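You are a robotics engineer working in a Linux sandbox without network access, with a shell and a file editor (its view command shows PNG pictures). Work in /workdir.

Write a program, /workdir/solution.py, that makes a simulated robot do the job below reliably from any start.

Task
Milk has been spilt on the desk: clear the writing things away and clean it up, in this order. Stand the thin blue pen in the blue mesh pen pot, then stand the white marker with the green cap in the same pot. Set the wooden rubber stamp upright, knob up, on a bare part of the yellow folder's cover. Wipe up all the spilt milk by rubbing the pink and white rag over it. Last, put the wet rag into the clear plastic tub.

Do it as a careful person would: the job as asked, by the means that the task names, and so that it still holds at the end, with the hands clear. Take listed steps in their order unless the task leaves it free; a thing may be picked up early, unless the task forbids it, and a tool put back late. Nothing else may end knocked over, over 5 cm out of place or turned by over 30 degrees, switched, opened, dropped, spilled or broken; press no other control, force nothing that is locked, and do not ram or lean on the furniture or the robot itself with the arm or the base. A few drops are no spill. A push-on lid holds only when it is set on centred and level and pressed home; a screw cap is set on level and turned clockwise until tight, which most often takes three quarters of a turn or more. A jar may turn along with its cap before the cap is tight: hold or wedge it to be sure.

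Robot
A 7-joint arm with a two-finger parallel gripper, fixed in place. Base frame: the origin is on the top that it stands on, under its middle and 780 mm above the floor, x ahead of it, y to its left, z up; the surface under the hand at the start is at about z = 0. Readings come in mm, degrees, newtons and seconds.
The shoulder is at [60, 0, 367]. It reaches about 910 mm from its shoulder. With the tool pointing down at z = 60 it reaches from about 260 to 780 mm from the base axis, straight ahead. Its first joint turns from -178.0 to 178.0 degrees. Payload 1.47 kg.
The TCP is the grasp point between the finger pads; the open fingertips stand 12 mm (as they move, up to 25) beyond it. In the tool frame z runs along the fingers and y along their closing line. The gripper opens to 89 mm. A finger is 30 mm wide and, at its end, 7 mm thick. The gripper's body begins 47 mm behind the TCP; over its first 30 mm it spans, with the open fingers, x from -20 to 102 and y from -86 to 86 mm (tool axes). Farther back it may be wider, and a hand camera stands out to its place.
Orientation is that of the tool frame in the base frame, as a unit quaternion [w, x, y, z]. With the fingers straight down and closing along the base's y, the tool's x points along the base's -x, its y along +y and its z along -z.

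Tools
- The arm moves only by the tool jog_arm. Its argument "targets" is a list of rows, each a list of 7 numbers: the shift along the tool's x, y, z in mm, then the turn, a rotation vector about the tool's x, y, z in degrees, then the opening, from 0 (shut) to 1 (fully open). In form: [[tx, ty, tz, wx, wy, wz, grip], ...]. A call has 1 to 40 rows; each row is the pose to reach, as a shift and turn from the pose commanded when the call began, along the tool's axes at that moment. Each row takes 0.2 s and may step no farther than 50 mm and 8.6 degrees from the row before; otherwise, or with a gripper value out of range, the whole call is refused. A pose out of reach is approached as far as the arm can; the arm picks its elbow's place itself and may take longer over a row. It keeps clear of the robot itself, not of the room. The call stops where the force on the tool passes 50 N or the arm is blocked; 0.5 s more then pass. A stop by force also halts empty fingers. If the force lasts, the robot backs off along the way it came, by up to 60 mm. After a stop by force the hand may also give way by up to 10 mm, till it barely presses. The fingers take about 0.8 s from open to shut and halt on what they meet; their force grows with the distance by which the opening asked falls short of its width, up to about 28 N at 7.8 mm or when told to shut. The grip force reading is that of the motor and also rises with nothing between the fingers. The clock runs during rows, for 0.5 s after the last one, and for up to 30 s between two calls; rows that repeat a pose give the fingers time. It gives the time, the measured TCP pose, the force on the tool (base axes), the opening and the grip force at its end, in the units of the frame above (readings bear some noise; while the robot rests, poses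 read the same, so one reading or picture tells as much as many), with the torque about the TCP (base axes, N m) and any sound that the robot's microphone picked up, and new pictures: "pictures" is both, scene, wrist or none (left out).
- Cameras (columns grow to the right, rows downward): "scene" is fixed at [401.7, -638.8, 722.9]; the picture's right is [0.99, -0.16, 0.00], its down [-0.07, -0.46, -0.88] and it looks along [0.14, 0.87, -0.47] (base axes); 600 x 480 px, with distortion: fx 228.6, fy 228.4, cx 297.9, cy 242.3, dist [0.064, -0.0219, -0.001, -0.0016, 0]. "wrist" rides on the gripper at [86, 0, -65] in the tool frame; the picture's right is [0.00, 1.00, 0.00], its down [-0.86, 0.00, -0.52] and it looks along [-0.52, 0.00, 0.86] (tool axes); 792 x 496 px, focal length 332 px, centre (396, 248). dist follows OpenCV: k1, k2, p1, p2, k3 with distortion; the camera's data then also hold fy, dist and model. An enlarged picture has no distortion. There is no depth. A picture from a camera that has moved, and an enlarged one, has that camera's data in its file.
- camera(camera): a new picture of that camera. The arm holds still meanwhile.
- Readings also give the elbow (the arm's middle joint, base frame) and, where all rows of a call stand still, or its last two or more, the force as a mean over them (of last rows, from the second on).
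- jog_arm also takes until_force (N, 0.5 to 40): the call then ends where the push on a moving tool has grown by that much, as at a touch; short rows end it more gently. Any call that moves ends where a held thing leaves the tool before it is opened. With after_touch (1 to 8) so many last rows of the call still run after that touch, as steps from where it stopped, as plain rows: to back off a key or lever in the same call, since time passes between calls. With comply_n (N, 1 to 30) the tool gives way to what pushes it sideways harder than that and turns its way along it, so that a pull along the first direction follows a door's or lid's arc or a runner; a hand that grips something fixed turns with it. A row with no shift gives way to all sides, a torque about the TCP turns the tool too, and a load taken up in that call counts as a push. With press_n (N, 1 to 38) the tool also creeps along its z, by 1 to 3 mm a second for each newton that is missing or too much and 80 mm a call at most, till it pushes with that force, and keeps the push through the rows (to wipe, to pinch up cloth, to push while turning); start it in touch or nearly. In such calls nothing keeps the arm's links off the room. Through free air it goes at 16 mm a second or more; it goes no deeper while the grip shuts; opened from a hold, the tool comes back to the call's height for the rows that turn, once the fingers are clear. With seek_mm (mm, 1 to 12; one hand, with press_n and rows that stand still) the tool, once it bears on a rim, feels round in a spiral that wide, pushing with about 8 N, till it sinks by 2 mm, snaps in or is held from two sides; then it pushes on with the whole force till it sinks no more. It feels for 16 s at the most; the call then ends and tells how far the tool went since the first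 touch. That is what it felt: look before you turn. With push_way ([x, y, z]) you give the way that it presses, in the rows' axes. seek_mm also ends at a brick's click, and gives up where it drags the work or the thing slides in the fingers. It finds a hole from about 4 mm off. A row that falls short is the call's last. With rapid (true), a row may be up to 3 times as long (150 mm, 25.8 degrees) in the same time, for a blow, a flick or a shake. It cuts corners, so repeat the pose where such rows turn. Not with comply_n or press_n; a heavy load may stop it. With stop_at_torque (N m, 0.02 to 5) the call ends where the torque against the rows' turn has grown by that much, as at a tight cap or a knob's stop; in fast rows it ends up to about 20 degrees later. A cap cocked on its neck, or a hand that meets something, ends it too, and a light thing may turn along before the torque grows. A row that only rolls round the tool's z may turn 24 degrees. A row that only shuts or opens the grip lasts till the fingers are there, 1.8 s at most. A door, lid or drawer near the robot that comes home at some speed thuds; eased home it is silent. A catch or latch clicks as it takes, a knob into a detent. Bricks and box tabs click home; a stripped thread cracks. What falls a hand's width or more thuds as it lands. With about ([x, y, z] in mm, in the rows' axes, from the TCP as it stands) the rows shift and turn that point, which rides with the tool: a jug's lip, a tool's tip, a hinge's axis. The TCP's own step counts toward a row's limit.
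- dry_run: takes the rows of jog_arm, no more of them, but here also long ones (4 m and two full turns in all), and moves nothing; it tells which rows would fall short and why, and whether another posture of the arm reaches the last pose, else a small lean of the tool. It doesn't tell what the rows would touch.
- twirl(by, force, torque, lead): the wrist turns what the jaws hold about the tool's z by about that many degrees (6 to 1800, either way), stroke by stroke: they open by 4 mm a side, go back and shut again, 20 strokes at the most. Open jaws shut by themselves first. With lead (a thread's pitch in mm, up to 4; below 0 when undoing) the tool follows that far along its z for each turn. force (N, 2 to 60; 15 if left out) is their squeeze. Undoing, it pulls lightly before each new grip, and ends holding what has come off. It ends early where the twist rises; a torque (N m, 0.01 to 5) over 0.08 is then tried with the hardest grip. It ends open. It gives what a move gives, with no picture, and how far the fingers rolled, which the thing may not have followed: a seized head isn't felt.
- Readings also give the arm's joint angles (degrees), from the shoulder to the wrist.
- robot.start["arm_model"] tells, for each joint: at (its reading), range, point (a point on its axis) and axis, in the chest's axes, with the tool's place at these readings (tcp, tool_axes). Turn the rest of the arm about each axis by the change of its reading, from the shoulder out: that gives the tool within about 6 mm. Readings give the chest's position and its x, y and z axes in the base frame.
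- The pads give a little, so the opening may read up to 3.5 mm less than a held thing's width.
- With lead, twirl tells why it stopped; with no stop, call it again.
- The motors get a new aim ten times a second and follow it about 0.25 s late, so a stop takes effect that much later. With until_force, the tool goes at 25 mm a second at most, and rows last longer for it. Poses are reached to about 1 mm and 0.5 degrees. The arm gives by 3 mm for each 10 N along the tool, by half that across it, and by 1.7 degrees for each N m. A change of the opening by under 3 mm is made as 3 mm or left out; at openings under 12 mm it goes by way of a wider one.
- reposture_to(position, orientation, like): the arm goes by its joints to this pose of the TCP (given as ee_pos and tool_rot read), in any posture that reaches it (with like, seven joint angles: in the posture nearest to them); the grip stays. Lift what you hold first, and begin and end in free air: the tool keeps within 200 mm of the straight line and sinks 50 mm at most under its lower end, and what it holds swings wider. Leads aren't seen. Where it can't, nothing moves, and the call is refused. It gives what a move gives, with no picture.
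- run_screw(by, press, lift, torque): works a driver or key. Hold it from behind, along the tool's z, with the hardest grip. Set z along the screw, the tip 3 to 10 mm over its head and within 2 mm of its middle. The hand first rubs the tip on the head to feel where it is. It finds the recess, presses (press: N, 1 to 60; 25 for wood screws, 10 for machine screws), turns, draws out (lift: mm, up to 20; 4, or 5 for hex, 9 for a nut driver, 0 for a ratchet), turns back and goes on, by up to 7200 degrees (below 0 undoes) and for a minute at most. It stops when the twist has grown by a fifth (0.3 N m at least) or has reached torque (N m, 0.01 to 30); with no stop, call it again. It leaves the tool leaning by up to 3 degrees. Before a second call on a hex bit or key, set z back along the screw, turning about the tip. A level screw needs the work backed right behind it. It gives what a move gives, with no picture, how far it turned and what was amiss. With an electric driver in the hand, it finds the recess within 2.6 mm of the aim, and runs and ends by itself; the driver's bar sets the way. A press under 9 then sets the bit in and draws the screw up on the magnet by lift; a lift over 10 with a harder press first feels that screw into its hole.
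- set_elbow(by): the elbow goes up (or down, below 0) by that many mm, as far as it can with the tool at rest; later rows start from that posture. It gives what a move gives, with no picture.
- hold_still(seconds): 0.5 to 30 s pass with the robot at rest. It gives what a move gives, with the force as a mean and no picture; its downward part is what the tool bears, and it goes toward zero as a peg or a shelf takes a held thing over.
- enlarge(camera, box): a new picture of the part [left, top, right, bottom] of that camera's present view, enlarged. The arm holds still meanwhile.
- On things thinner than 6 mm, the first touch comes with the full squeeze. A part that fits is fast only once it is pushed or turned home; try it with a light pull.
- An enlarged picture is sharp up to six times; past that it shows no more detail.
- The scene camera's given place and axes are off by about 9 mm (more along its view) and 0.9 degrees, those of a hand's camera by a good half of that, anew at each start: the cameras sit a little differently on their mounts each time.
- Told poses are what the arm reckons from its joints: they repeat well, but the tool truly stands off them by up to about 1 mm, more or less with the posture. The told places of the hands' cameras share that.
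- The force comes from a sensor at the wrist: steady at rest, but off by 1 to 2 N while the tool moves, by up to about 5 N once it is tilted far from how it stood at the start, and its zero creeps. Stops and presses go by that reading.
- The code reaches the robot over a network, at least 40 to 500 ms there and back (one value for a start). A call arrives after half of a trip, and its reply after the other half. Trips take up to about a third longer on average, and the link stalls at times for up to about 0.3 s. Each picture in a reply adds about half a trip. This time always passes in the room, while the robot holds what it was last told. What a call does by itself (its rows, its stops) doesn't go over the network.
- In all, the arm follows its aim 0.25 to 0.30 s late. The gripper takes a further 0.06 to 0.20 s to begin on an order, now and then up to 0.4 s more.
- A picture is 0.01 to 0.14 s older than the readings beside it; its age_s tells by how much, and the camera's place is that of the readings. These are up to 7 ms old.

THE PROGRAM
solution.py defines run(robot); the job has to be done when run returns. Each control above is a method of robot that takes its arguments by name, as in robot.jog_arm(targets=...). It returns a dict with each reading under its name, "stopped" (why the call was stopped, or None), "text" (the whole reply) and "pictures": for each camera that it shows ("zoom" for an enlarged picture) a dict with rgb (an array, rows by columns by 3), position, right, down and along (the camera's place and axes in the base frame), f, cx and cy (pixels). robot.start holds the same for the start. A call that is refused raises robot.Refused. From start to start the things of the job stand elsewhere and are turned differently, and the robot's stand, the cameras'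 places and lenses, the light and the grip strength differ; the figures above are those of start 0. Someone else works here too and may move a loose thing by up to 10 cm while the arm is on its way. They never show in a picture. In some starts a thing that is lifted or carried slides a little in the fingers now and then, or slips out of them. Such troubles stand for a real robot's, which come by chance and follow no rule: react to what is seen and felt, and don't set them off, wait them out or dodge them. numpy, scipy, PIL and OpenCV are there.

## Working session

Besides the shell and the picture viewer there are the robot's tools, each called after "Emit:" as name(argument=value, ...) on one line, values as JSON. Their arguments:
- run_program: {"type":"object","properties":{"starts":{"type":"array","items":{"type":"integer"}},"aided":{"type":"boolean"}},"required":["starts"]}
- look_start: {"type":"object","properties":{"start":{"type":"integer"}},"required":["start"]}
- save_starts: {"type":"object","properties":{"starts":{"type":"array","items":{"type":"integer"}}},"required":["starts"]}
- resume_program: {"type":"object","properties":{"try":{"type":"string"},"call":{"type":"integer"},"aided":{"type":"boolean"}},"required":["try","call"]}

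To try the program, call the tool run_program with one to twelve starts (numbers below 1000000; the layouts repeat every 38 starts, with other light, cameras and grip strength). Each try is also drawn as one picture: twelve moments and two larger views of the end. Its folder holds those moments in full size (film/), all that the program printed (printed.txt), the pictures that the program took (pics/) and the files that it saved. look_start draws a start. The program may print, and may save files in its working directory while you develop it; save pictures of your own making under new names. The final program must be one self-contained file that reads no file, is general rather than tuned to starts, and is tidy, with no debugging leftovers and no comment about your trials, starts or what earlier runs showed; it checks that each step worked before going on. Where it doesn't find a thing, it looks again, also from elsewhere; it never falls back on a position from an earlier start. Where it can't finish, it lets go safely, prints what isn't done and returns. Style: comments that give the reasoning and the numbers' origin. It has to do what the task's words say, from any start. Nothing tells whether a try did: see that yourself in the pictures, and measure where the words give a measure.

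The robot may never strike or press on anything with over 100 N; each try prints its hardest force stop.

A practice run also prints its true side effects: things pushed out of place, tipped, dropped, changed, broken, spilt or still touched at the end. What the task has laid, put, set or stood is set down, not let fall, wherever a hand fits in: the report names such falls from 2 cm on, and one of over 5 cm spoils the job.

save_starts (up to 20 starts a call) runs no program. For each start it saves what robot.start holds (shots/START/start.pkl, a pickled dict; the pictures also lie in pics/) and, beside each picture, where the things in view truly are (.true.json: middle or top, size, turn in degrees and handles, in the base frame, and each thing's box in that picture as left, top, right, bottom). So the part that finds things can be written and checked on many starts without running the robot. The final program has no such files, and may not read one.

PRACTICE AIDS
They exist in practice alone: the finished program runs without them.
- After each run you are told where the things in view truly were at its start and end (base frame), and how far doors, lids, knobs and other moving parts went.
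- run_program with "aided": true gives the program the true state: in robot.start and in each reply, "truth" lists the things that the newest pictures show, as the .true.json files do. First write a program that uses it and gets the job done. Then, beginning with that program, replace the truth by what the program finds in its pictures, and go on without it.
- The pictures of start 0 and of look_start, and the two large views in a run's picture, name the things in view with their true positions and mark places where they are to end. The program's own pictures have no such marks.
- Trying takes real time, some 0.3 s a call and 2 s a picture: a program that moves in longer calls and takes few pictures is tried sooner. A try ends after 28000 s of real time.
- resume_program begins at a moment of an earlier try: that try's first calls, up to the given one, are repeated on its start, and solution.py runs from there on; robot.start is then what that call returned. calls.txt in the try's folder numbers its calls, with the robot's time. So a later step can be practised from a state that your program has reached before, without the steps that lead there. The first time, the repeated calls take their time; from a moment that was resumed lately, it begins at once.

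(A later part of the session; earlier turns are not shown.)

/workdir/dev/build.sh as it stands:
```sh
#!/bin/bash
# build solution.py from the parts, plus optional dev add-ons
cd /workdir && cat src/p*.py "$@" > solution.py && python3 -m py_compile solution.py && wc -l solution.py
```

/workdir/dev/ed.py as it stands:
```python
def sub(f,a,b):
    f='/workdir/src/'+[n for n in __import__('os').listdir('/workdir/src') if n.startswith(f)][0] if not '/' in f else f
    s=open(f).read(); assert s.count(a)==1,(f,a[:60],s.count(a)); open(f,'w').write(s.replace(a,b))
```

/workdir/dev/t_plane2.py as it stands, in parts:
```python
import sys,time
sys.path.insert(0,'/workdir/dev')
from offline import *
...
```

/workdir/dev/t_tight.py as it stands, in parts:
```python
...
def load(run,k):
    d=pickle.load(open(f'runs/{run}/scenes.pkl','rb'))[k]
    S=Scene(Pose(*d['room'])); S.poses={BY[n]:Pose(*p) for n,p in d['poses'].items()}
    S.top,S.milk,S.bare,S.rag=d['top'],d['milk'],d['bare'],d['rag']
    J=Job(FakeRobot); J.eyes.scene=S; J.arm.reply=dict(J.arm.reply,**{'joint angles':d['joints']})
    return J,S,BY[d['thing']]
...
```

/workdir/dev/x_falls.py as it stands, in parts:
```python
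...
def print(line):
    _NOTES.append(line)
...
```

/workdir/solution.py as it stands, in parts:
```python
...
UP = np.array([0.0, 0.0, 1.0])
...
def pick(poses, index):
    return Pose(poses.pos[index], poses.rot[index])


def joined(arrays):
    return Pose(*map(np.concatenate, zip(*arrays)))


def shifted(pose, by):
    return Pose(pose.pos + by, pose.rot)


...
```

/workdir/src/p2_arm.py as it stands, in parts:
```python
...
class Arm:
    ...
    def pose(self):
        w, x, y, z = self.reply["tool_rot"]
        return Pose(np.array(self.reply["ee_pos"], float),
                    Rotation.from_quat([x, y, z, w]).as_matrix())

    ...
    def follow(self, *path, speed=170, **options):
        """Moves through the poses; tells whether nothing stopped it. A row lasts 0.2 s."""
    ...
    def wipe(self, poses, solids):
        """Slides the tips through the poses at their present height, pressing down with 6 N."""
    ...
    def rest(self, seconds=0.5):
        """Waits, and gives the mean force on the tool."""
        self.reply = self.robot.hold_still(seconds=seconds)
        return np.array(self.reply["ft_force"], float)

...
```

```bash
cd /workdir && sed -n 60,140p src/p2_arm.py && cat dev/x_key.py && ls runs/058_start5082 && grep -n "" runs/058_start5082/log.txt | tail -50 | cut -c1-220
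```

```text
            self.reply = self.robot.jog_arm(targets=self.rows(origin, part), **options)
            if self.reply["stopped"]:
                return False
            origin = pick(part, -1)
        return True

    def go(self, *path, **options):
        """Like follow, where the last pose has to be reached."""
        if not self.follow(*path, **options):
            raise Trouble("the arm was stopped: " + self.reply["stopped"])
        if length(self.pose.pos - path[-1].pos) > 10:
            raise Trouble("the arm fell short of its aim")

    def allows(self, path):
        """Whether the robot itself finds nothing against going through the poses."""
        rows = self.rows(self.pose, self.waypoints(path, 100, 30))
        return "would fall short" not in self.robot.dry_run(targets=rows)

    def way_up(self, rise):
        """Straight up; but beside its stand the robot rises only while it also moves outward."""
        ways = [[shifted(self.pose, aside + z * UP) for z in (min(rise, 50), rise)]
                for aside in np.outer([0, 15, 30], unit(level(self.pose.pos)))]
        return next(filter(self.allows, ways), ways[0])

    def can_follow(self, path, solids, room):
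        """Whether the arm gets through the poses, keeping its links so far from everything."""
        poses = self.waypoints(path, 25)
        clearance = link_gap(solids, tracked(self.joints, poses), poses)
        return clearance.min() >= room and self.allows(path)

    def touch_down(self, pose, beyond):
        """Sinks to the pose, or a little beyond, until the fingers bear on something.

        The last millimetres go at 5 mm/s, since a stop takes effect 0.25 s late. Then the tool
        rises again by as much as it has been bent. Returns how far above the pose it ends.
        """
        self.idle_force = self.rest()[2]
        if self.follow(shifted(pose, 4 * UP), speed=25, until_force=5):
            self.follow(shifted(pose, -beyond * UP), speed=5, until_force=3.5)
        push = self.rest()[2] - self.idle_force
        if push > 2:
            self.follow(shifted(self.pose, GIVE * (push - 0.5) * UP))
        return self.pose.pos[2] - pose.pos[2]

    def set_down(self, pose):
        """Lowers the load until it is borne; tells whether that is within 12 mm of the pose.

        The folders rest on a keyboard, whose keys begin to give at under 1 N. So little shows
        only at rest, where readings scatter by 0.12 N; the last stretch is therefore made in
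        half millimetres, each ending in rows that stand still. From rest, the joints would lag
        and then jump by over 1 mm, so each step takes a run-up from 2 mm higher.
        """
        if not self.follow(shifted(pose, 12 * UP), speed=25, until_force=5):
            return False
        free = [self.rest(1.0)[2]]
        while self.pose.pos[2] > pose.pos[2] - 12 and len(free) < 60:
            run_up, step = (self.rows(self.pose, pick(shifted(self.pose, z * UP), None))
                            for z in (2, -0.5))
            self.reply = self.robot.jog_arm(targets=run_up + 5 * step)
            force, limit = self.reply["ft_force"][2], np.median(free) + 0.35
            if self.reply["stopped"] or (force > limit and self.rest(1.0)[2] > limit):
                return True
            free.append(force)
        return False

    def wipe(self, poses, solids):
        """Slides the tips through the poses at their present height, pressing down with 6 N."""
        for begin in range(0, len(poses.pos), 18):
            part, here = pick(poses, slice(begin, begin + 18)), self.pose
            heights = here.pos[2] - tip_drop(here.rot, 0.0) + tip_drop(part.rot, 0.0)
            path = [Pose(at_height(pos, z), rot) for pos, rot, z in zip(*part, heights)]
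            if not self.can_follow(path, solids, 3):
                raise Trouble("the arm would come too near to something while wiping")
            if not self.follow(*path, speed=125, press_n=max(6 + self.idle_force, 1.0),
                               push_way=(-UP @ here.rot).tolist()):
                raise Trouble("the arm was stopped: " + self.reply["stopped"])

    def set_jaws(self, opening):
        self.opening = min(opening, FULL_OPENING)
        self.reply = self.robot.jog_arm(targets=[[0] * 6 + [self.opening / FULL_OPENING]])



# ---- development add-on: the stamp alone ----
def _staged(robot):
    job = Job(robot)
    print('The steps:', job.persist(job.set_stamp))
_run = _staged
calls.txt
film
film.png
log.pkl
log.txt
pics
printed.txt
solution.py
82:   56 camera 
83:      TRUTH rubber stamp [343.0, 250.0, 302.0] -> [205.0, 322.0, 300.0]
84:   57 t80 repostu   [195.8 317.1 333. ] F[ 0.2  0.1 -0.7] w31.1  
85:   58 camera 
86:   59 enlarge 
87:      fit pot 6v 0.75 at [405.1 430.9  49. ] z[0.0, 0.0, 1.0] err [ 0.1 -1.1 -0. ] 0.2s
88:      fit tub 6v 0.68 at [280.1 269.9  30. ] z[0.0, 0.0, 1.0] err [-0.9 -0.1  0. ] 0.3s
89:      fit pen 6v 0.79 at [569.7 432.9   4.8] z[-0.89, -0.45, 0.0] err [ 0.7 -2.1 -0.2] 0.3s
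90:      fit marker 6v 0.83 at [263. 451.   9.] z[0.81, 0.59, 0.0] err [ 1. -2.  0.] 0.4s
91:      milk [495.6 563.8   0. ] 9806 rag [419.7 726.7   0. ] 18800
92:== put  folder
93:   60 dry_run 
94:      TRUTH rubber stamp [205.0, 322.0, 300.0] -> [245.0, 690.0, 101.0]
95:   61 t89 jog_arm 27  [242.2 689.4 135. ] F[-0.4  0.  -0.2] w31.1  
96:   62 camera 
97:   63 enlarge 
98:      grip stamp [11.9 -0.  33.1] z[-0.5, -0.0, -0.86] [(0.37, 0.8), (0.48, 0.5)] truth [12.5 -2.2 32.7]
99:   64 t92 jog_arm 1  [242.3 688.9 134.2] F[ 0.   0.  -0.6] w31.1  
100:      TRUTH rubber stamp [245.0, 689.0, 100.0] -> [245.0, 690.0, 72.0]
101:   65 t93 jog_arm 6 {'until_force': 5} [241.9 689.8 106.4] F[-0.2 -0.1 -0.6] w31.1  
102:   66 t95 hold_st  {'seconds': 1.0} [241.7 689.7 106.3] F[ 0.   0.  -0.5] w31.1  
103:   67 t97 jog_arm 6  [241.8 689.7 105.9] F[-0.1  0.  -0.7] w31.1  
104:   68 t99 jog_arm 6  [241.9 689.5 105. ] F[ 0.1  0.  -0.6] w31.1  
105:   69 t101 jog_arm 6  [241.9 689.5 104.9] F[-0.1  0.  -0.8] w31.1  
106:   70 t102 jog_arm 6  [242.  689.7 104.1] F[-0.1  0.1 -0.7] w31.1  
107:   71 t104 jog_arm 6  [242.2 689.5 103.3] F[ 0.  -0.1 -0.8] w31.1  
108:   72 t106 jog_arm 6  [242.3 689.5 103.2] F[-0.1 -0.1 -0.8] w31.1  
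109:   73 t108 jog_arm 6  [242.4 689.5 102.8] F[-0.1 -0.1 -0.8] w31.1  
110:   74 t110 jog_arm 6  [242.3 689.3 102.2] F[ 0.   0.1 -0.8] w31.1  
111:   75 t112 jog_arm 6  [242.4 689.3 102.2] F[ 0.1 -0.2 -0.5] w31.1  
112:   76 t114 jog_arm 6  [242.4 689.3 101.7] F[ 0.   0.  -0.7] w31.1  
113:   77 t116 jog_arm 6  [242.5 690.5 100.4] F[ 0.   0.  -0.6] w31.1  
114:   78 t118 jog_arm 6  [242.5 690.1 100. ] F[ 0.   0.1 -0.7] w31.1  
115:   79 t120 jog_arm 6  [242.5 690.1  99.9] F[ 0.  -0.2 -0.7] w31.1  
116:   80 t121 jog_arm 6  [242.7 689.6  98.9] F[ 0.1  0.  -0.5] w31.1  
117:   81 t123 jog_arm 6  [242.8 689.6  98.8] F[ 0.1 -0.3 -0.3] w31.1  
118:   82 t125 hold_st  {'seconds': 1.0} [242.7 689.6  98.8] F[ 0.4 -0.2 -0.3] w31.1  
119:   83 enlarge 
120:   84 t127 jog_arm 1  [242.8 689.6  98.8] F[ 0.1  0.  -0.1] w50.8  
121:   85 t129 jog_arm 6  [242.4 689.6 168.2] F[ 0.   0.2 -0.2] w50.8  
122:   86 t130 jog_arm 1  [242.6 689.5 168.2] F[ 0.   0.1 -0.2] w88.7  
123:   87 t132 repostu   [230.4 652.6 259.1] F[ 0.   0.1 -0.3] w88.7  
124:   88 camera 
125:   89 t134 repostu   [332.6 632.2 232.7] F[0.1 0.1 0.1] w88.7  
126:   90 camera 
127:   91 t136 repostu   [299.  663.3 253.4] F[ 0.1 -0.3 -0.3] w88.7  
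128:   92 camera 
129:      fit stamp 3v 0.79 at [247.8 686.9  63.8] z[0.08, -0.05, 1.0] err [-0.2 -2.1  2.8] 1.1s
130:The steps: True
131:cpu 20.464943481000002
```

```bash
cd /workdir && cat dev/x_log.py | head -80
```

```text
# ---- development add-on: logs calls, compares estimates with the truth, saves replies ----
import pickle, time, traceback
_NAMES = {PEN: ('pen', 0), MARKER: ('marker pen', 0), POT: ('pen pot', 0), TUB: ('clear tub', 90), STAMP: ('rubber stamp', 0)}
_TRUTH, _LOG, _LINES, _print = {}, [], [], print
def print(*a, **k):
    line = ' '.join(map(str, a))
    _LINES.append(line)
    if line[:3] in ('Try', 'Not', 'The', 'Tra'):
        _print(line[:150])

np.set_printoptions(precision=1, suppress=True, linewidth=200)


class _Spy:
    def __init__(self, robot):
        self._r, self.start, self.Refused, self.n = robot, robot.start, robot.Refused, 0
        self._keep('start', {}, robot.start)

    def _keep(self, name, kw, r):
        d = dict(r)
        d['pictures'] = {k: dict(p, rgb=cv2.imencode('.png', np.asarray(p['rgb'], np.uint8))[1]) for k, p in (r.get('pictures') or {}).items() }
        _LOG.append((name, kw, d))
        for t in r.get('truth') or []:
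            old = _TRUTH.get(t['name'])
            if old is not None and length(np.array(old['centre']) - t['centre']) > 4 and t['name'] in ('pen', 'pen pot', 'marker pen', 'clear tub', 'rubber stamp', 'yellow folder'):
                print(f"      TRUTH {t['name']} {old['centre']} -> {t['centre']}")
            _TRUTH[t['name']] = t

    def __getattr__(self, name):
        def call(**kw):
            try:
                r = getattr(self._r, name)(**kw)
            except self.Refused as e:
                print(f'   ? {name} REFUSED {e}')
                _LOG.append((name, kw, str(e)))
                raise
            self.n += 1
            self._keep(name, kw, r)
            extra = {k: v for k, v in kw.items() if k not in ('targets', 'position', 'orientation', 'like', 'camera')}
            if 'ee_pos' in r and name not in ('camera', 'dry_run'):
                print(f"  {self.n:3d} t{r.get('t', 0):.0f} {name[:7]} {len(kw.get('targets', [])) or ''} {extra or ''} {np.array(r['ee_pos'])} F{np.array(r['ft_force'])} w{r['gripper_width']} {(r['stopped'] or '')[:90]} {r.get('sound') or r.get('sounds') or ''}")
            else:
                print(f"  {self.n:3d} {name} {r.get('would fall short', '')}")
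            return r
        return call


def _centre(thing, pose):
    return pose.pos + {POT: 49, TUB: 30, STAMP: 39}.get(thing, 0) * pose.rot[:, 2]

_best = Scene.best_fit
def _logged_best(self, thing, views):
    t0 = time.process_time()
    best = _best(self, thing, views)
    t = _TRUTH.get(_NAMES[thing][0])
    text = ''
    if best.pose is not None:
        centre = _centre(thing, best.pose)
        text = f"at {centre} z{np.round(best.pose.rot[:, 2], 2).tolist()}" + (f" err {centre - t['centre']}" if t else '')
    print(f"      fit {thing.name} {len(views)}v {best.score:.2f} {text} {time.process_time() - t0:.1f}s")
    return best
Scene.best_fit = _logged_best

_moved = Scene.has_moved
def _logged_moved(self, thing, close, fixed):
    out = _moved(self, thing, close, fixed)
    if out:
        text = ''
        if thing is not FOLDER:
            pose = pick(self.poses[thing], None)
            text = f"{[(round(float(score(thing, pose, [v])[0]), 2), round(float(share_in_view(thing, pose, v)[0]), 2)) for v in close + fixed]} change {[round(float(change_since(thing, pose, v, self.earlier[thing])[0]), 2) for v in fixed if self.earlier.get(thing)]}"
            t = _TRUTH.get(_NAMES[thing][0])
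            text += f" err {_centre(thing, self.poses[thing]) - t['centre']}" if t else ''
        print(f"      MOVED {thing.name} {text}")
    return out
Scene.has_moved = _logged_moved

_measure = Job.measure_grip
```

```bash
cd /workdir && cat > dev/t_release.py <<'EOF'
import pickle, glob, sys, numpy as np
for d in sorted(glob.glob('runs/'+sys.argv[1])):
    L = pickle.load(open(d+'/log.pkl','rb'))
    if isinstance(L, dict): L = L.get('log', L)
    out=[]
    for i,(name,kw,r) in enumerate(L):
        if not isinstance(r, dict): continue
        t=[x for x in (r.get('truth') or []) if x['name']=='rubber stamp']
        if t and 'ee_pos' in r and t[0]['centre'][2] < 85 and t[0]['centre'][2] > 50:
            out.append((i,name[:4],round(r['ee_pos'][2],1),r['gripper_width'],t[0]['centre'][2]))
    print(d); print(out[-14:])
EOF
python dev/t_release.py '058_*'
```

```text
runs/058_start5073
[(56, 'jog_', 98.4, 30.9, 64.0), (57, 'jog_', 98.1, 30.9, 63.0), (58, 'jog_', 97.3, 30.9, 63.0), (59, 'jog_', 97.3, 30.9, 63.0), (60, 'jog_', 97.1, 30.9, 62.0), (61, 'jog_', 96.5, 30.9, 62.0), (62, 'hold', 96.4, 30.9, 62.0), (64, 'jog_', 96.4, 51.3, 62.0), (65, 'jog_', 165.8, 51.3, 62.0), (66, 'jog_', 166.1, 88.7, 62.0), (67, 'repo', 388.5, 88.7, 62.0), (68, 'repo', 251.6, 88.7, 62.0), (70, 'repo', 251.7, 88.7, 62.0), (72, 'repo', 263.0, 88.7, 62.0)]
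runs/058_start5076
[(64, 'hold', 105.0, 30.7, 73.0), (65, 'jog_', 104.6, 30.7, 73.0), (66, 'jog_', 104.3, 30.7, 73.0), (67, 'jog_', 103.1, 30.7, 71.0), (68, 'jog_', 103.2, 30.7, 71.0), (69, 'jog_', 102.9, 30.7, 71.0), (70, 'jog_', 101.6, 30.7, 70.0), (71, 'hold', 101.5, 30.7, 70.0), (73, 'jog_', 101.5, 51.1, 61.0), (74, 'jog_', 171.8, 51.1, 61.0), (75, 'jog_', 171.8, 88.8, 61.0), (76, 'repo', 258.7, 88.8, 61.0), (78, 'repo', 258.5, 88.8, 61.0), (80, 'repo', 251.9, 88.8, 61.0)]
runs/058_start5082
[(75, 'jog_', 102.2, 31.1, 68.0), (76, 'jog_', 101.7, 31.1, 67.0), (77, 'jog_', 100.4, 31.1, 66.0), (78, 'jog_', 100.0, 31.1, 65.0), (79, 'jog_', 99.9, 31.1, 65.0), (80, 'jog_', 98.9, 31.1, 64.0), (81, 'jog_', 98.8, 31.1, 64.0), (82, 'hold', 98.8, 31.1, 64.0), (84, 'jog_', 98.8, 50.8, 61.0), (85, 'jog_', 168.2, 50.8, 61.0), (86, 'jog_', 168.2, 88.7, 61.0), (87, 'repo', 259.1, 88.7, 61.0), (89, 'repo', 232.7, 88.7, 61.0), (91, 'repo', 253.4, 88.7, 61.0)]
runs/058_start5083
[(57, 'jog_', 97.5, 31.3, 65.0), (58, 'jog_', 97.4, 31.3, 65.0), (59, 'jog_', 96.1, 31.3, 63.0), (60, 'jog_', 95.8, 31.3, 63.0), (61, 'jog_', 95.1, 31.3, 62.0), (62, 'jog_', 95.0, 31.3, 62.0), (63, 'jog_', 94.0, 31.3, 61.0), (64, 'hold', 94.0, 31.3, 61.0), (66, 'jog_', 93.9, 50.4, 61.0), (67, 'jog_', 163.2, 50.4, 61.0), (68, 'jog_', 164.4, 88.4, 61.0), (69, 'repo', 258.8, 88.4, 61.0), (71, 'repo', 242.4, 88.4, 61.0), (73, 'repo', 222.0, 88.4, 61.0)]
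runs/058_start5085
[(83, 'jog_', 97.8, 31.4, 63.0), (84, 'jog_', 97.7, 31.4, 63.0), (85, 'jog_', 96.6, 31.4, 62.0), (86, 'jog_', 96.4, 31.4, 62.0), (87, 'jog_', 96.2, 31.4, 62.0), (88, 'hold', 96.2, 31.4, 61.0), (90, 'jog_', 96.1, 50.5, 61.0), (91, 'jog_', 165.3, 50.5, 61.0), (92, 'jog_', 165.5, 88.4, 61.0), (93, 'repo', 362.2, 88.4, 61.0), (94, 'repo', 428.3, 88.8, 61.0), (95, 'repo', 252.4, 88.8, 61.0), (97, 'repo', 252.3, 88.8, 61.0), (99, 'repo', 226.7, 88.8, 61.0)]
runs/058_start5086
[(50, 'jog_', 98.1, 30.8, 65.0), (51, 'jog_', 98.0, 30.8, 65.0), (52, 'jog_', 97.3, 30.8, 64.0), (53, 'jog_', 97.0, 30.8, 64.0), (54, 'jog_', 96.7, 30.8, 64.0), (55, 'jog_', 95.6, 30.8, 63.0), (56, 'jog_', 95.1, 30.8, 62.0), (57, 'hold', 95.2, 30.8, 62.0), (59, 'jog_', 95.2, 51.1, 61.0), (60, 'jog_', 165.4, 51.1, 61.0), (61, 'jog_', 165.4, 88.9, 61.0), (62, 'repo', 258.9, 88.9, 61.0), (64, 'repo', 259.0, 88.9, 61.0), (66, 'repo', 222.0, 88.9, 61.0)]
```

```bash
cd /workdir && grep -n -A32 "== put" runs/058_start5076/log.txt | cut -c1-150; for s in 5073 5083 5085 5086; do echo $s; grep -A60 "== put" runs/058_start$s/log.txt | grep -E "jog_arm 6|hold_st" | sed -E 's/.* ([0-9.]+) ?\] F\[ *[-0-9.]+ +[-0-9.]+ +([-0-9.]+) ?\].*/\1:\2/' | tr '\n' ' '; echo; done
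```

```text
51:== put  folder
52-   37 dry_run 
53-      TRUTH rubber stamp [364.0, -41.0, 94.0] -> [670.0, 320.0, 103.0]
54-   38 t54 jog_arm 21  [668.1 321.9 136.6] F[-0.3  0.3 -0.1] w30.7  
55-   39 camera 
56-   40 enlarge 
57-      MOVED pen [(0.12, 1.0), (0.0, 0.0)] change [0.0] err [ 0.4 -2.1 -0.2]
58-Trying again: the pen is no longer where it was
59-== recover 
60-   41 dry_run 
61-      TRUTH rubber stamp [669.0, 320.0, 101.0] -> [669.0, 320.0, 255.0]
62-   42 t57 jog_arm 9  [668.1 322.  288.3] F[ 0.   0.4 -0.6] w30.7  
63-== survey stamp
64-      TRUTH rubber stamp [669.0, 320.0, 255.0] -> [521.0, 188.0, 441.0]
65-   43 t60 repostu   [500.4 172.9 462.1] F[0.3 0.6 0.3] w30.7  
66-   44 camera 
67-      TRUTH rubber stamp [521.0, 188.0, 441.0] -> [667.0, 145.0, 309.0]
68-   45 t62 repostu   [640.6 139.6 328.5] F[ 0.   0.4 -0.6] w30.7  
69-   46 camera 
70-   47 enlarge 
71-      TRUTH rubber stamp [667.0, 145.0, 309.0] -> [601.0, -105.0, 279.0]
72-   48 t66 repostu   [ 606.5 -132.6  295.4] F[-0.2  0.6  0.8] w30.7  
73-   49 camera 
74-      TRUTH rubber stamp [601.0, -105.0, 279.0] -> [493.0, 102.0, 286.0]
75-   50 t70 repostu   [471.9  99.8 312. ] F[ 0.3  0.2 -0.6] w30.7  
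76-   51 camera 
77-   52 enlarge 
78-      TRUTH rubber stamp [493.0, 102.0, 286.0] -> [419.0, -60.0, 304.0]
79-   53 t72 repostu   [406.8 -70.8 332.6] F[-0.2  0.1  0. ] w30.7  
80-   54 camera 
81-      TRUTH rubber stamp [419.0, -60.0, 304.0] -> [370.0, 89.0, 302.0]
82-   55 t74 repostu   [361.   89.9 333.5] F[-0.2  0.3 -0.3] w30.7  
83-   56 camera 
--
90:== put  folder
91-   58 dry_run 
92-      TRUTH rubber stamp [370.0, 89.0, 302.0] -> [649.0, 305.0, 100.0]
93-   59 t82 jog_arm 23  [646.1 297.4 131.8] F[0.1 0.4 0.1] w30.7  
94-   60 camera 
95-   61 enlarge 
96-      grip stamp [11.9  0.  32.4] z[-0.5, 0.0, -0.87] [(0.22, 0.8), (0.3, 0.32)] truth [12.1 -3.4 30.3]
97-   62 t84 jog_arm 1  [648.4 297.2 132.3] F[0.2 0.3 0. ] w30.7  
98-      TRUTH rubber stamp [651.0, 305.0, 101.0] -> [650.0, 306.0, 73.0]
99-   63 t86 jog_arm 6 {'until_force': 5} [647.  298.  105.1] F[0.6 0.8 0.4] w30.7  
100-   64 t87 hold_st  {'seconds': 1.0} [646.8 298.  105. ] F[0.5 0.7 0.4] w30.7  
101-   65 t89 jog_arm 6  [646.5 298.  104.6] F[0.2 0.8 0.5] w30.7  
102-   66 t91 jog_arm 6  [646.5 298.  104.3] F[0.2 1.  0.1] w30.7  
103-   67 t93 jog_arm 6  [646.6 298.1 103.1] F[0.4 0.7 0.3] w30.7  
104-   68 t94 jog_arm 6  [646.6 298.2 103.2] F[0.1 0.1 0.2] w30.7  
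105-   69 t96 jog_arm 6  [646.6 298.3 102.9] F[0.1 0.3 0.2] w30.7  
106-   70 t98 jog_arm 6  [646.6 298.3 101.6] F[0.2 0.7 0.7] w30.7  
107-   71 t100 hold_st  {'seconds': 1.0} [646.6 298.4 101.5] F[0.1 0.7 0.8] w30.7  
108-   72 enlarge 
109-      TRUTH rubber stamp [649.0, 307.0, 70.0] -> [650.0, 304.0, 61.0]
110-   73 t101 jog_arm 1  [646.6 298.3 101.5] F[0.1 0.7 1.1] w51.1  
111-   74 t103 jog_arm 6  [647.1 297.9 171.8] F[0.1 0.6 0.8] w51.1  
112-   75 t104 jog_arm 1  [647.1 297.8 171.8] F[0.1 0.6 0.8] w88.8  
113-   76 t106 repostu   [636.6 269.3 258.7] F[ 0.2 -0.1 -0.4] w88.8  
114-   77 camera 
115-   78 t108 repostu   [636.9 352.6 258.5] F[-0.9 -0.1  0. ] w88.8  
116-   79 camera 
117-   80 t110 repostu   [578.5 295.  251.9] F[ 0.2  0.2 -0.1] w88.8  
118-   81 camera 
119-      fit stamp 3v 0.74 at [651.3 303.2  59.2] z[-0.02, -0.09, 1.0] err [ 1.3 -0.8 -1.8] 1.1s
120-The steps: True
121-cpu 19.565025438
5073
103.5:-0.3 103.8:-0.2 103.6:-0.4 103.6:-0.3 103.1:-0.2 102.1:-0.1 102.:-0.3 101.6:-0.2 101.3:-0.2 100.9:-0.1 100.:-0.3 99.8:-0.1 99.4:-0.2 99.:-0.1 98.4:-0.2 98.1:-0.4 97.3:-0.4 97.3:-0.2 97.1:0.1 96.5:0.5 96.4:0.6 165.8:0.1 
5083
103.5:-0.4 103.4:-0.3 102.7:-0.5 102.5:-0.6 101.7:-0.3 101.3:-0.5 101.:-0.4 100.5:-0.7 100.:-0.4 99.6:-0.7 98.7:-0.2 98.1:-0.4 97.9:-0.3 97.5:-0.5 97.4:-0.6 96.1:-0.7 95.8:-0.5 95.1:-0.4 95.:-0.4 94.:0.1 94.:0.2 163.2:-0.2 
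5085
108.4:0.1 108.5:0.1 107.9:0. 107.3:-0.3 107.:-0.3 105.6:-0.1 105.6:-0.3 104.7:-0.2 104.3:-0.2 104.1:-0.2 102.9:-0.2 103.1:-0.1 102.4:-0.1 101.2:-0.3 101.5:-0.3 100.4:-0.2 100.6:-0.1 99.2:-0.2 99.4:-0.2 98.1:-0.1 97.8:-0.1 97.7:-0.2 96.6:-0.3 96.4:-0.4 96.2:0.4 96.2:0.7 165.3:0. 
5086
100.7:-0.5 100.6:-0.8 100.2:-0.8 99.9:-0.5 99.4:-0.6 99.:-0.2 99.:-0.6 98.1:-0.6 98.:-0.6 97.3:-0.6 97.:-0.3 96.7:-0.5 95.6:-0.9 95.1:-0.2 95.2:-0.2 165.4:-0.1 
```

```bash
cd /workdir && sed -n 1,60p src/p2_arm.py && grep -n "set_down" -B30 -A25 src/p8_job.py | sed -n 1,140p
```

```text
# ----------------------------------------------------------------------------------
# Moving the arm
# ----------------------------------------------------------------------------------

# The robot's own stand, measured in wrist pictures: a raised plate on a round foot,
# the arm's column, and a pole behind it.
STAND = [block(np.array([0.0, 53.0, 82.0]), np.eye(3), np.array([135.0, 176.0, 16.0])),
         drum(np.zeros(3), 115, 70), drum(SHOULDER, 64, 112), drum(SHOULDER, 55, 300),
         drum(np.array([-104.0, 179.0]), 35, 1200)]
NO_LOAD = np.zeros((0, 4))
GIVE = 0.3      # mm for each newton, as stated for the arm


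class Arm:
    """The robot's tools, spoken to in base-frame poses and in millimetres of opening."""

    def __init__(self, robot):
        self.robot = robot
        self.reply = robot.start
        self.opening = FULL_OPENING      # as last asked
        self.load = NO_LOAD              # spheres round the held thing, in tool axes
        self.limp = False                # whether they hang straight down instead
        self.idle_force = 0.0            # what the sensor last read upward in free air

    @property
    def pose(self):
        w, x, y, z = self.reply["tool_rot"]
        return Pose(np.array(self.reply["ee_pos"], float),
                    Rotation.from_quat([x, y, z, w]).as_matrix())

    @property
    def joints(self):
        return np.array(self.reply["joint angles"], float)

    @property
    def width(self):
        return self.reply["gripper_width"]

    def waypoints(self, path, step, step_angle=7.0):
        """Poses along straight lines from here through the path, at most a step apart."""
        legs = []
        for a, b in zip([self.pose, *path], path):
            angle = math.degrees(Rotation.from_matrix(a.rot.T @ b.rot).magnitude())
            count = max(1, math.ceil(max(length(b.pos - a.pos) / step, angle / step_angle)))
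            legs.append(between(a, b, np.arange(1, count + 1) / count))
        return joined(legs)

    def rows(self, origin, poses):
        local = compose(invert(origin), poses)
        return np.column_stack([local.pos, Rotation.from_matrix(local.rot).as_rotvec(degrees=True),
                                np.full(len(local.pos), self.opening / FULL_OPENING)]).tolist()

    def follow(self, *path, speed=170, **options):
        """Moves through the poses; tells whether nothing stopped it. A row lasts 0.2 s."""
        origin, poses = self.pose, self.waypoints(path, 0.2 * speed)
        for begin in range(0, len(poses.pos), 40):
            part = pick(poses, slice(begin, begin + 40))
            self.reply = self.robot.jog_arm(targets=self.rows(origin, part), **options)
213-            self.check_held()
214-            self.measure_grip(self.review(plan.pose.pos))
215-            pose = self.still_good(plan, destination(scene, thing, self.grip, opening))
216-            if pose is not None:
217-                arm.go(shifted(pose, thing.rise * UP))
218-                return pose
219-        raise Trouble(f"the {thing.name} can't be brought over its place")
220-
221-    def release(self, target, opening, rise):
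222-        """Lets go and draws back, once the fixed camera shows that the target is still there."""
223-        arm, scene = self.arm, self.scene
224-        self.check_held()
225-        if target is not None:      # the hand's camera is too close now to make it out
226-            aimed_at = scene.poses[target].pos
227-            self.review(aimed_at, with_hand=False)
228-            if length(scene.poses[target].pos - aimed_at) > 15:
229-                raise Trouble(f"the {target.name} has moved away")
230-        if self.held is not RAG:
231-            scene.poses[self.held] = compose(arm.pose, self.grip)
232-        self.let_go(opening)
233-        arm.go(shifted(arm.pose, rise * UP), speed=65)
234-        arm.set_jaws(FULL_OPENING)
235-
236-    def put(self, destination, target):
237-        """Sets the held thing down. If that fails twice, it may sit otherwise than is believed."""
238-        thing, opening = self.held, 2 * self.held.radius + 20
239-        if self.misfits >= 2:
240-            self.set_aside()
241-            raise Trouble(f"the {thing.name} has to be taken anew")
242-        pose = self.bring_over(destination, target, opening)
243:        if not self.arm.set_down(pose):
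244-            self.misfits += 1
245-            raise self.barred(pose, f"the {thing.name} doesn't touch down where it should")
246-        self.release(target, opening, 70)
247-
248-    def place(self, thing, destination, target, arrived):
249-        """Takes a thing to its place, unless it is there already, and looks whether it stays."""
250-        scene = self.scene
251-        if self.held is None:
252-            if arrived(thing):
253-                return
254-            self.take(thing, destination)
255-        self.put(destination, target)
256-        views = self.eyes.look_at(at_height(scene.poses[thing].pos, 60))
257-        seen = [each for each in RIGID
258-                if each in (target, thing) and views and scene.search(each, views)]
259-        if thing not in seen or not arrived(thing):
260-            raise Trouble(f"the {thing.name} isn't seen where it belongs")
261-
262-    def stand_pen(self):
263-        self.need(PEN, POT)
264-        self.place(PEN, into_pot, POT, self.scene.in_pot)
265-
266-    def stand_marker(self):
267-        self.need(MARKER, POT)
268-        self.place(MARKER, into_pot, POT, self.scene.in_pot)
```

```bash
cd /workdir && cat > dev/t_release.py <<'EOF'
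"""Per aided run: how far the stamp sank when the jaws opened over the folder."""
import pickle, glob, sys, numpy as np
for pat in sys.argv[1:]:
  for d in sorted(glob.glob('runs/'+pat)):
    try: L = pickle.load(open(d+'/log.pkl','rb'))
    except Exception as e: continue
    if isinstance(L, dict): L = L.get('log', L)
    prev=None; out=[]
    for i,(name,kw,r) in enumerate(L):
        if not isinstance(r, dict) or 'ee_pos' not in r: continue
        t=[x for x in (r.get('truth') or []) if x['name']=='rubber stamp']
        if not t: continue
        z=t[0]['centre'][2]; w=r['gripper_width']
        if prev and prev[1]<36 and 45<w<56 and 50<z<90: out.append(prev[0]-z)
        prev=(z,w)
    print(d[5:], out, end=' | ')
  print()
EOF
python dev/t_release.py '019_*' '020_*' '021_*' '022_*' '043_*' '045_*' '056_*' '058_*'
```

```text
019_start154 [3.0] | 019_start155 [0.0] | 019_start156 [0.0] | 019_start159 [1.0] | 019_start160 [0.0] | 019_start162 [1.0] | 019_start171 [-1.0] | 019_start187 [0.0] | 
020_start191 [2.0] | 020_start192 [2.0] | 020_start195 [1.0] | 020_start214 [4.0] | 020_start216 [0.0] | 020_start218 [3.0] | 020_start221 [2.0] | 020_start226 [0.0] | 
021_start228 [0.0] | 021_start234 [1.0] | 021_start237 [0.0] | 021_start239 [1.0] | 021_start240 [0.0] | 021_start241 [0.0] | 021_start242 [1.0] | 021_start263 [0.0] | 
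022_start243 [0.0] | 022_start244 [-1.0] | 022_start245 [0.0] | 022_start249 [0.0] | 022_start250 [0.0] | 022_start253 [1.0] | 022_start255 [1.0] | 022_start278 [-1.0] | 
043_start5032 [] | 
045_start418 [] | 045_start422 [] | 045_start426 [] | 045_start430 [] | 045_start439 [] | 
056_start5082 [2.0] | 056_start5083 [3.0] | 056_start5086 [0.0] | 
058_start5073 [0.0] | 058_start5076 [9.0] | 058_start5082 [3.0] | 058_start5083 [0.0] | 058_start5085 [0.0] | 058_start5086 [1.0] | 
```

```bash
cd /workdir && python - <<'EOF'
import sys; sys.path.insert(0,'/workdir/dev')
from ed import sub
s=open('src/p2_arm.py').read()
a=s.index('    def set_down(self, pose):'); b=s.index('    def wipe(self, poses, solids):')
new='''    def creep(self, *rises):
        """Goes through these heights over the present pose; gives the upward force at the last."""
        rows = self.rows(self.pose, joined([pick(shifted(self.pose, z * UP), None) for z in rises]))
        self.reply = self.robot.jog_arm(targets=rows + 4 * rows[-1:])
        return self.reply["ft_force"][2]

    def set_down(self, pose):
        """Lowers the load until it is borne; tells whether that is within 12 mm of the pose.

        The folders rest on a keyboard, whose keys begin to give at under 1 N. So little shows
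        only at rest, where readings scatter by 0.12 N; the last stretch is therefore made in
        half millimetres. From rest, the joints would lag and then jump by over 1 mm, so each
        step takes a run-up from 2 mm higher. The sensor's zero can wander by as much as a
        touch: a true one is known by the force ceasing when the load is lifted a little.
        """
        if not self.follow(shifted(pose, 12 * UP), speed=25, until_force=5):
            return False
        free = [self.rest(1.0)[2]]
        for _ in range(70):
            force, limit = self.creep(2, -0.5), np.median(free) + 0.35
            if self.reply["stopped"]:
                return True
            if force > limit and (force := self.rest(1.0)[2]) > limit:
                free = [(self.creep(3) + self.rest(1.0)[2]) / 2]
                self.creep(-2.5)
                if force > free[0] + 0.25:
                    return True
            elif self.pose.pos[2] < pose.pos[2] - 12:
                break
            else:
                free.append(force)
        return False

'''
open('src/p2_arm.py','w').write(s[:a]+new+s[b:])
EOF
grep -n "def rest" -A8 src/p2_arm.py; grep -n "def joined" -A5 src/p1*.py; grep -n "def pick" -A5 src/p1*.py;  grep -n "def shifted" -A5 src/p1*.py; python --version; grep -c ":=" solution.py; dev/build.sh dev/x_log.py dev/x_key.py && python dev/tidy.py | head
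```

```text
153:    def rest(self, seconds=0.5):
154-        """Waits, and gives the mean force on the tool."""
155-        self.reply = self.robot.hold_still(seconds=seconds)
156-        return np.array(self.reply["ft_force"], float)
157-
158-    def clearance(self, poses, solids):
159-        """For each pose, the least distance of the hand and its load from solids and desk."""
160-        solids = solids + [desk]
161-        clearance = gap_at(solids, poses, np.vstack([finger_spheres(self.width), BODY_SPHERES]))
98:def joined(arrays):
99-    return Pose(*map(np.concatenate, zip(*arrays)))
100-
101-
102-def shifted(pose, by):
103-    return Pose(pose.pos + by, pose.rot)
94:def pick(poses, index):
95-    return Pose(poses.pos[index], poses.rot[index])
96-
97-
98-def joined(arrays):
99-    return Pose(*map(np.concatenate, zip(*arrays)))
102:def shifted(pose, by):
103-    return Pose(pose.pos + by, pose.rot)
104-
105-
106-def compose(a, b):
107-    return Pose(a.pos + apply(a.rot, b.pos), a.rot @ b.rot)
Python 3.13.15
0
2675 solution.py
unused arg into_tub rag
unused arg into_tub grip
unused arg rag_aside rag
unused arg rag_aside grip
unused __getattr__ 2551
2676 lines; Counter({126: 1, 144: 1, 181: 1, 118: 1, 263: 1, 122: 1, 106: 1, 268: 1, 323: 1, 151: 1, 202: 1, 119: 1, 138: 1, 120: 1, 161: 1})
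2472         """Tries a step until it has been seen to work; tells whether it did.
2523 # ---- development add-on: logs calls, compares estimates with the truth, saves replies ----
2545         for t in r.get('truth') or []:
2548                 print(f"      TRUTH {t['name']} {old['centre']} -> {t['centre']}")
```

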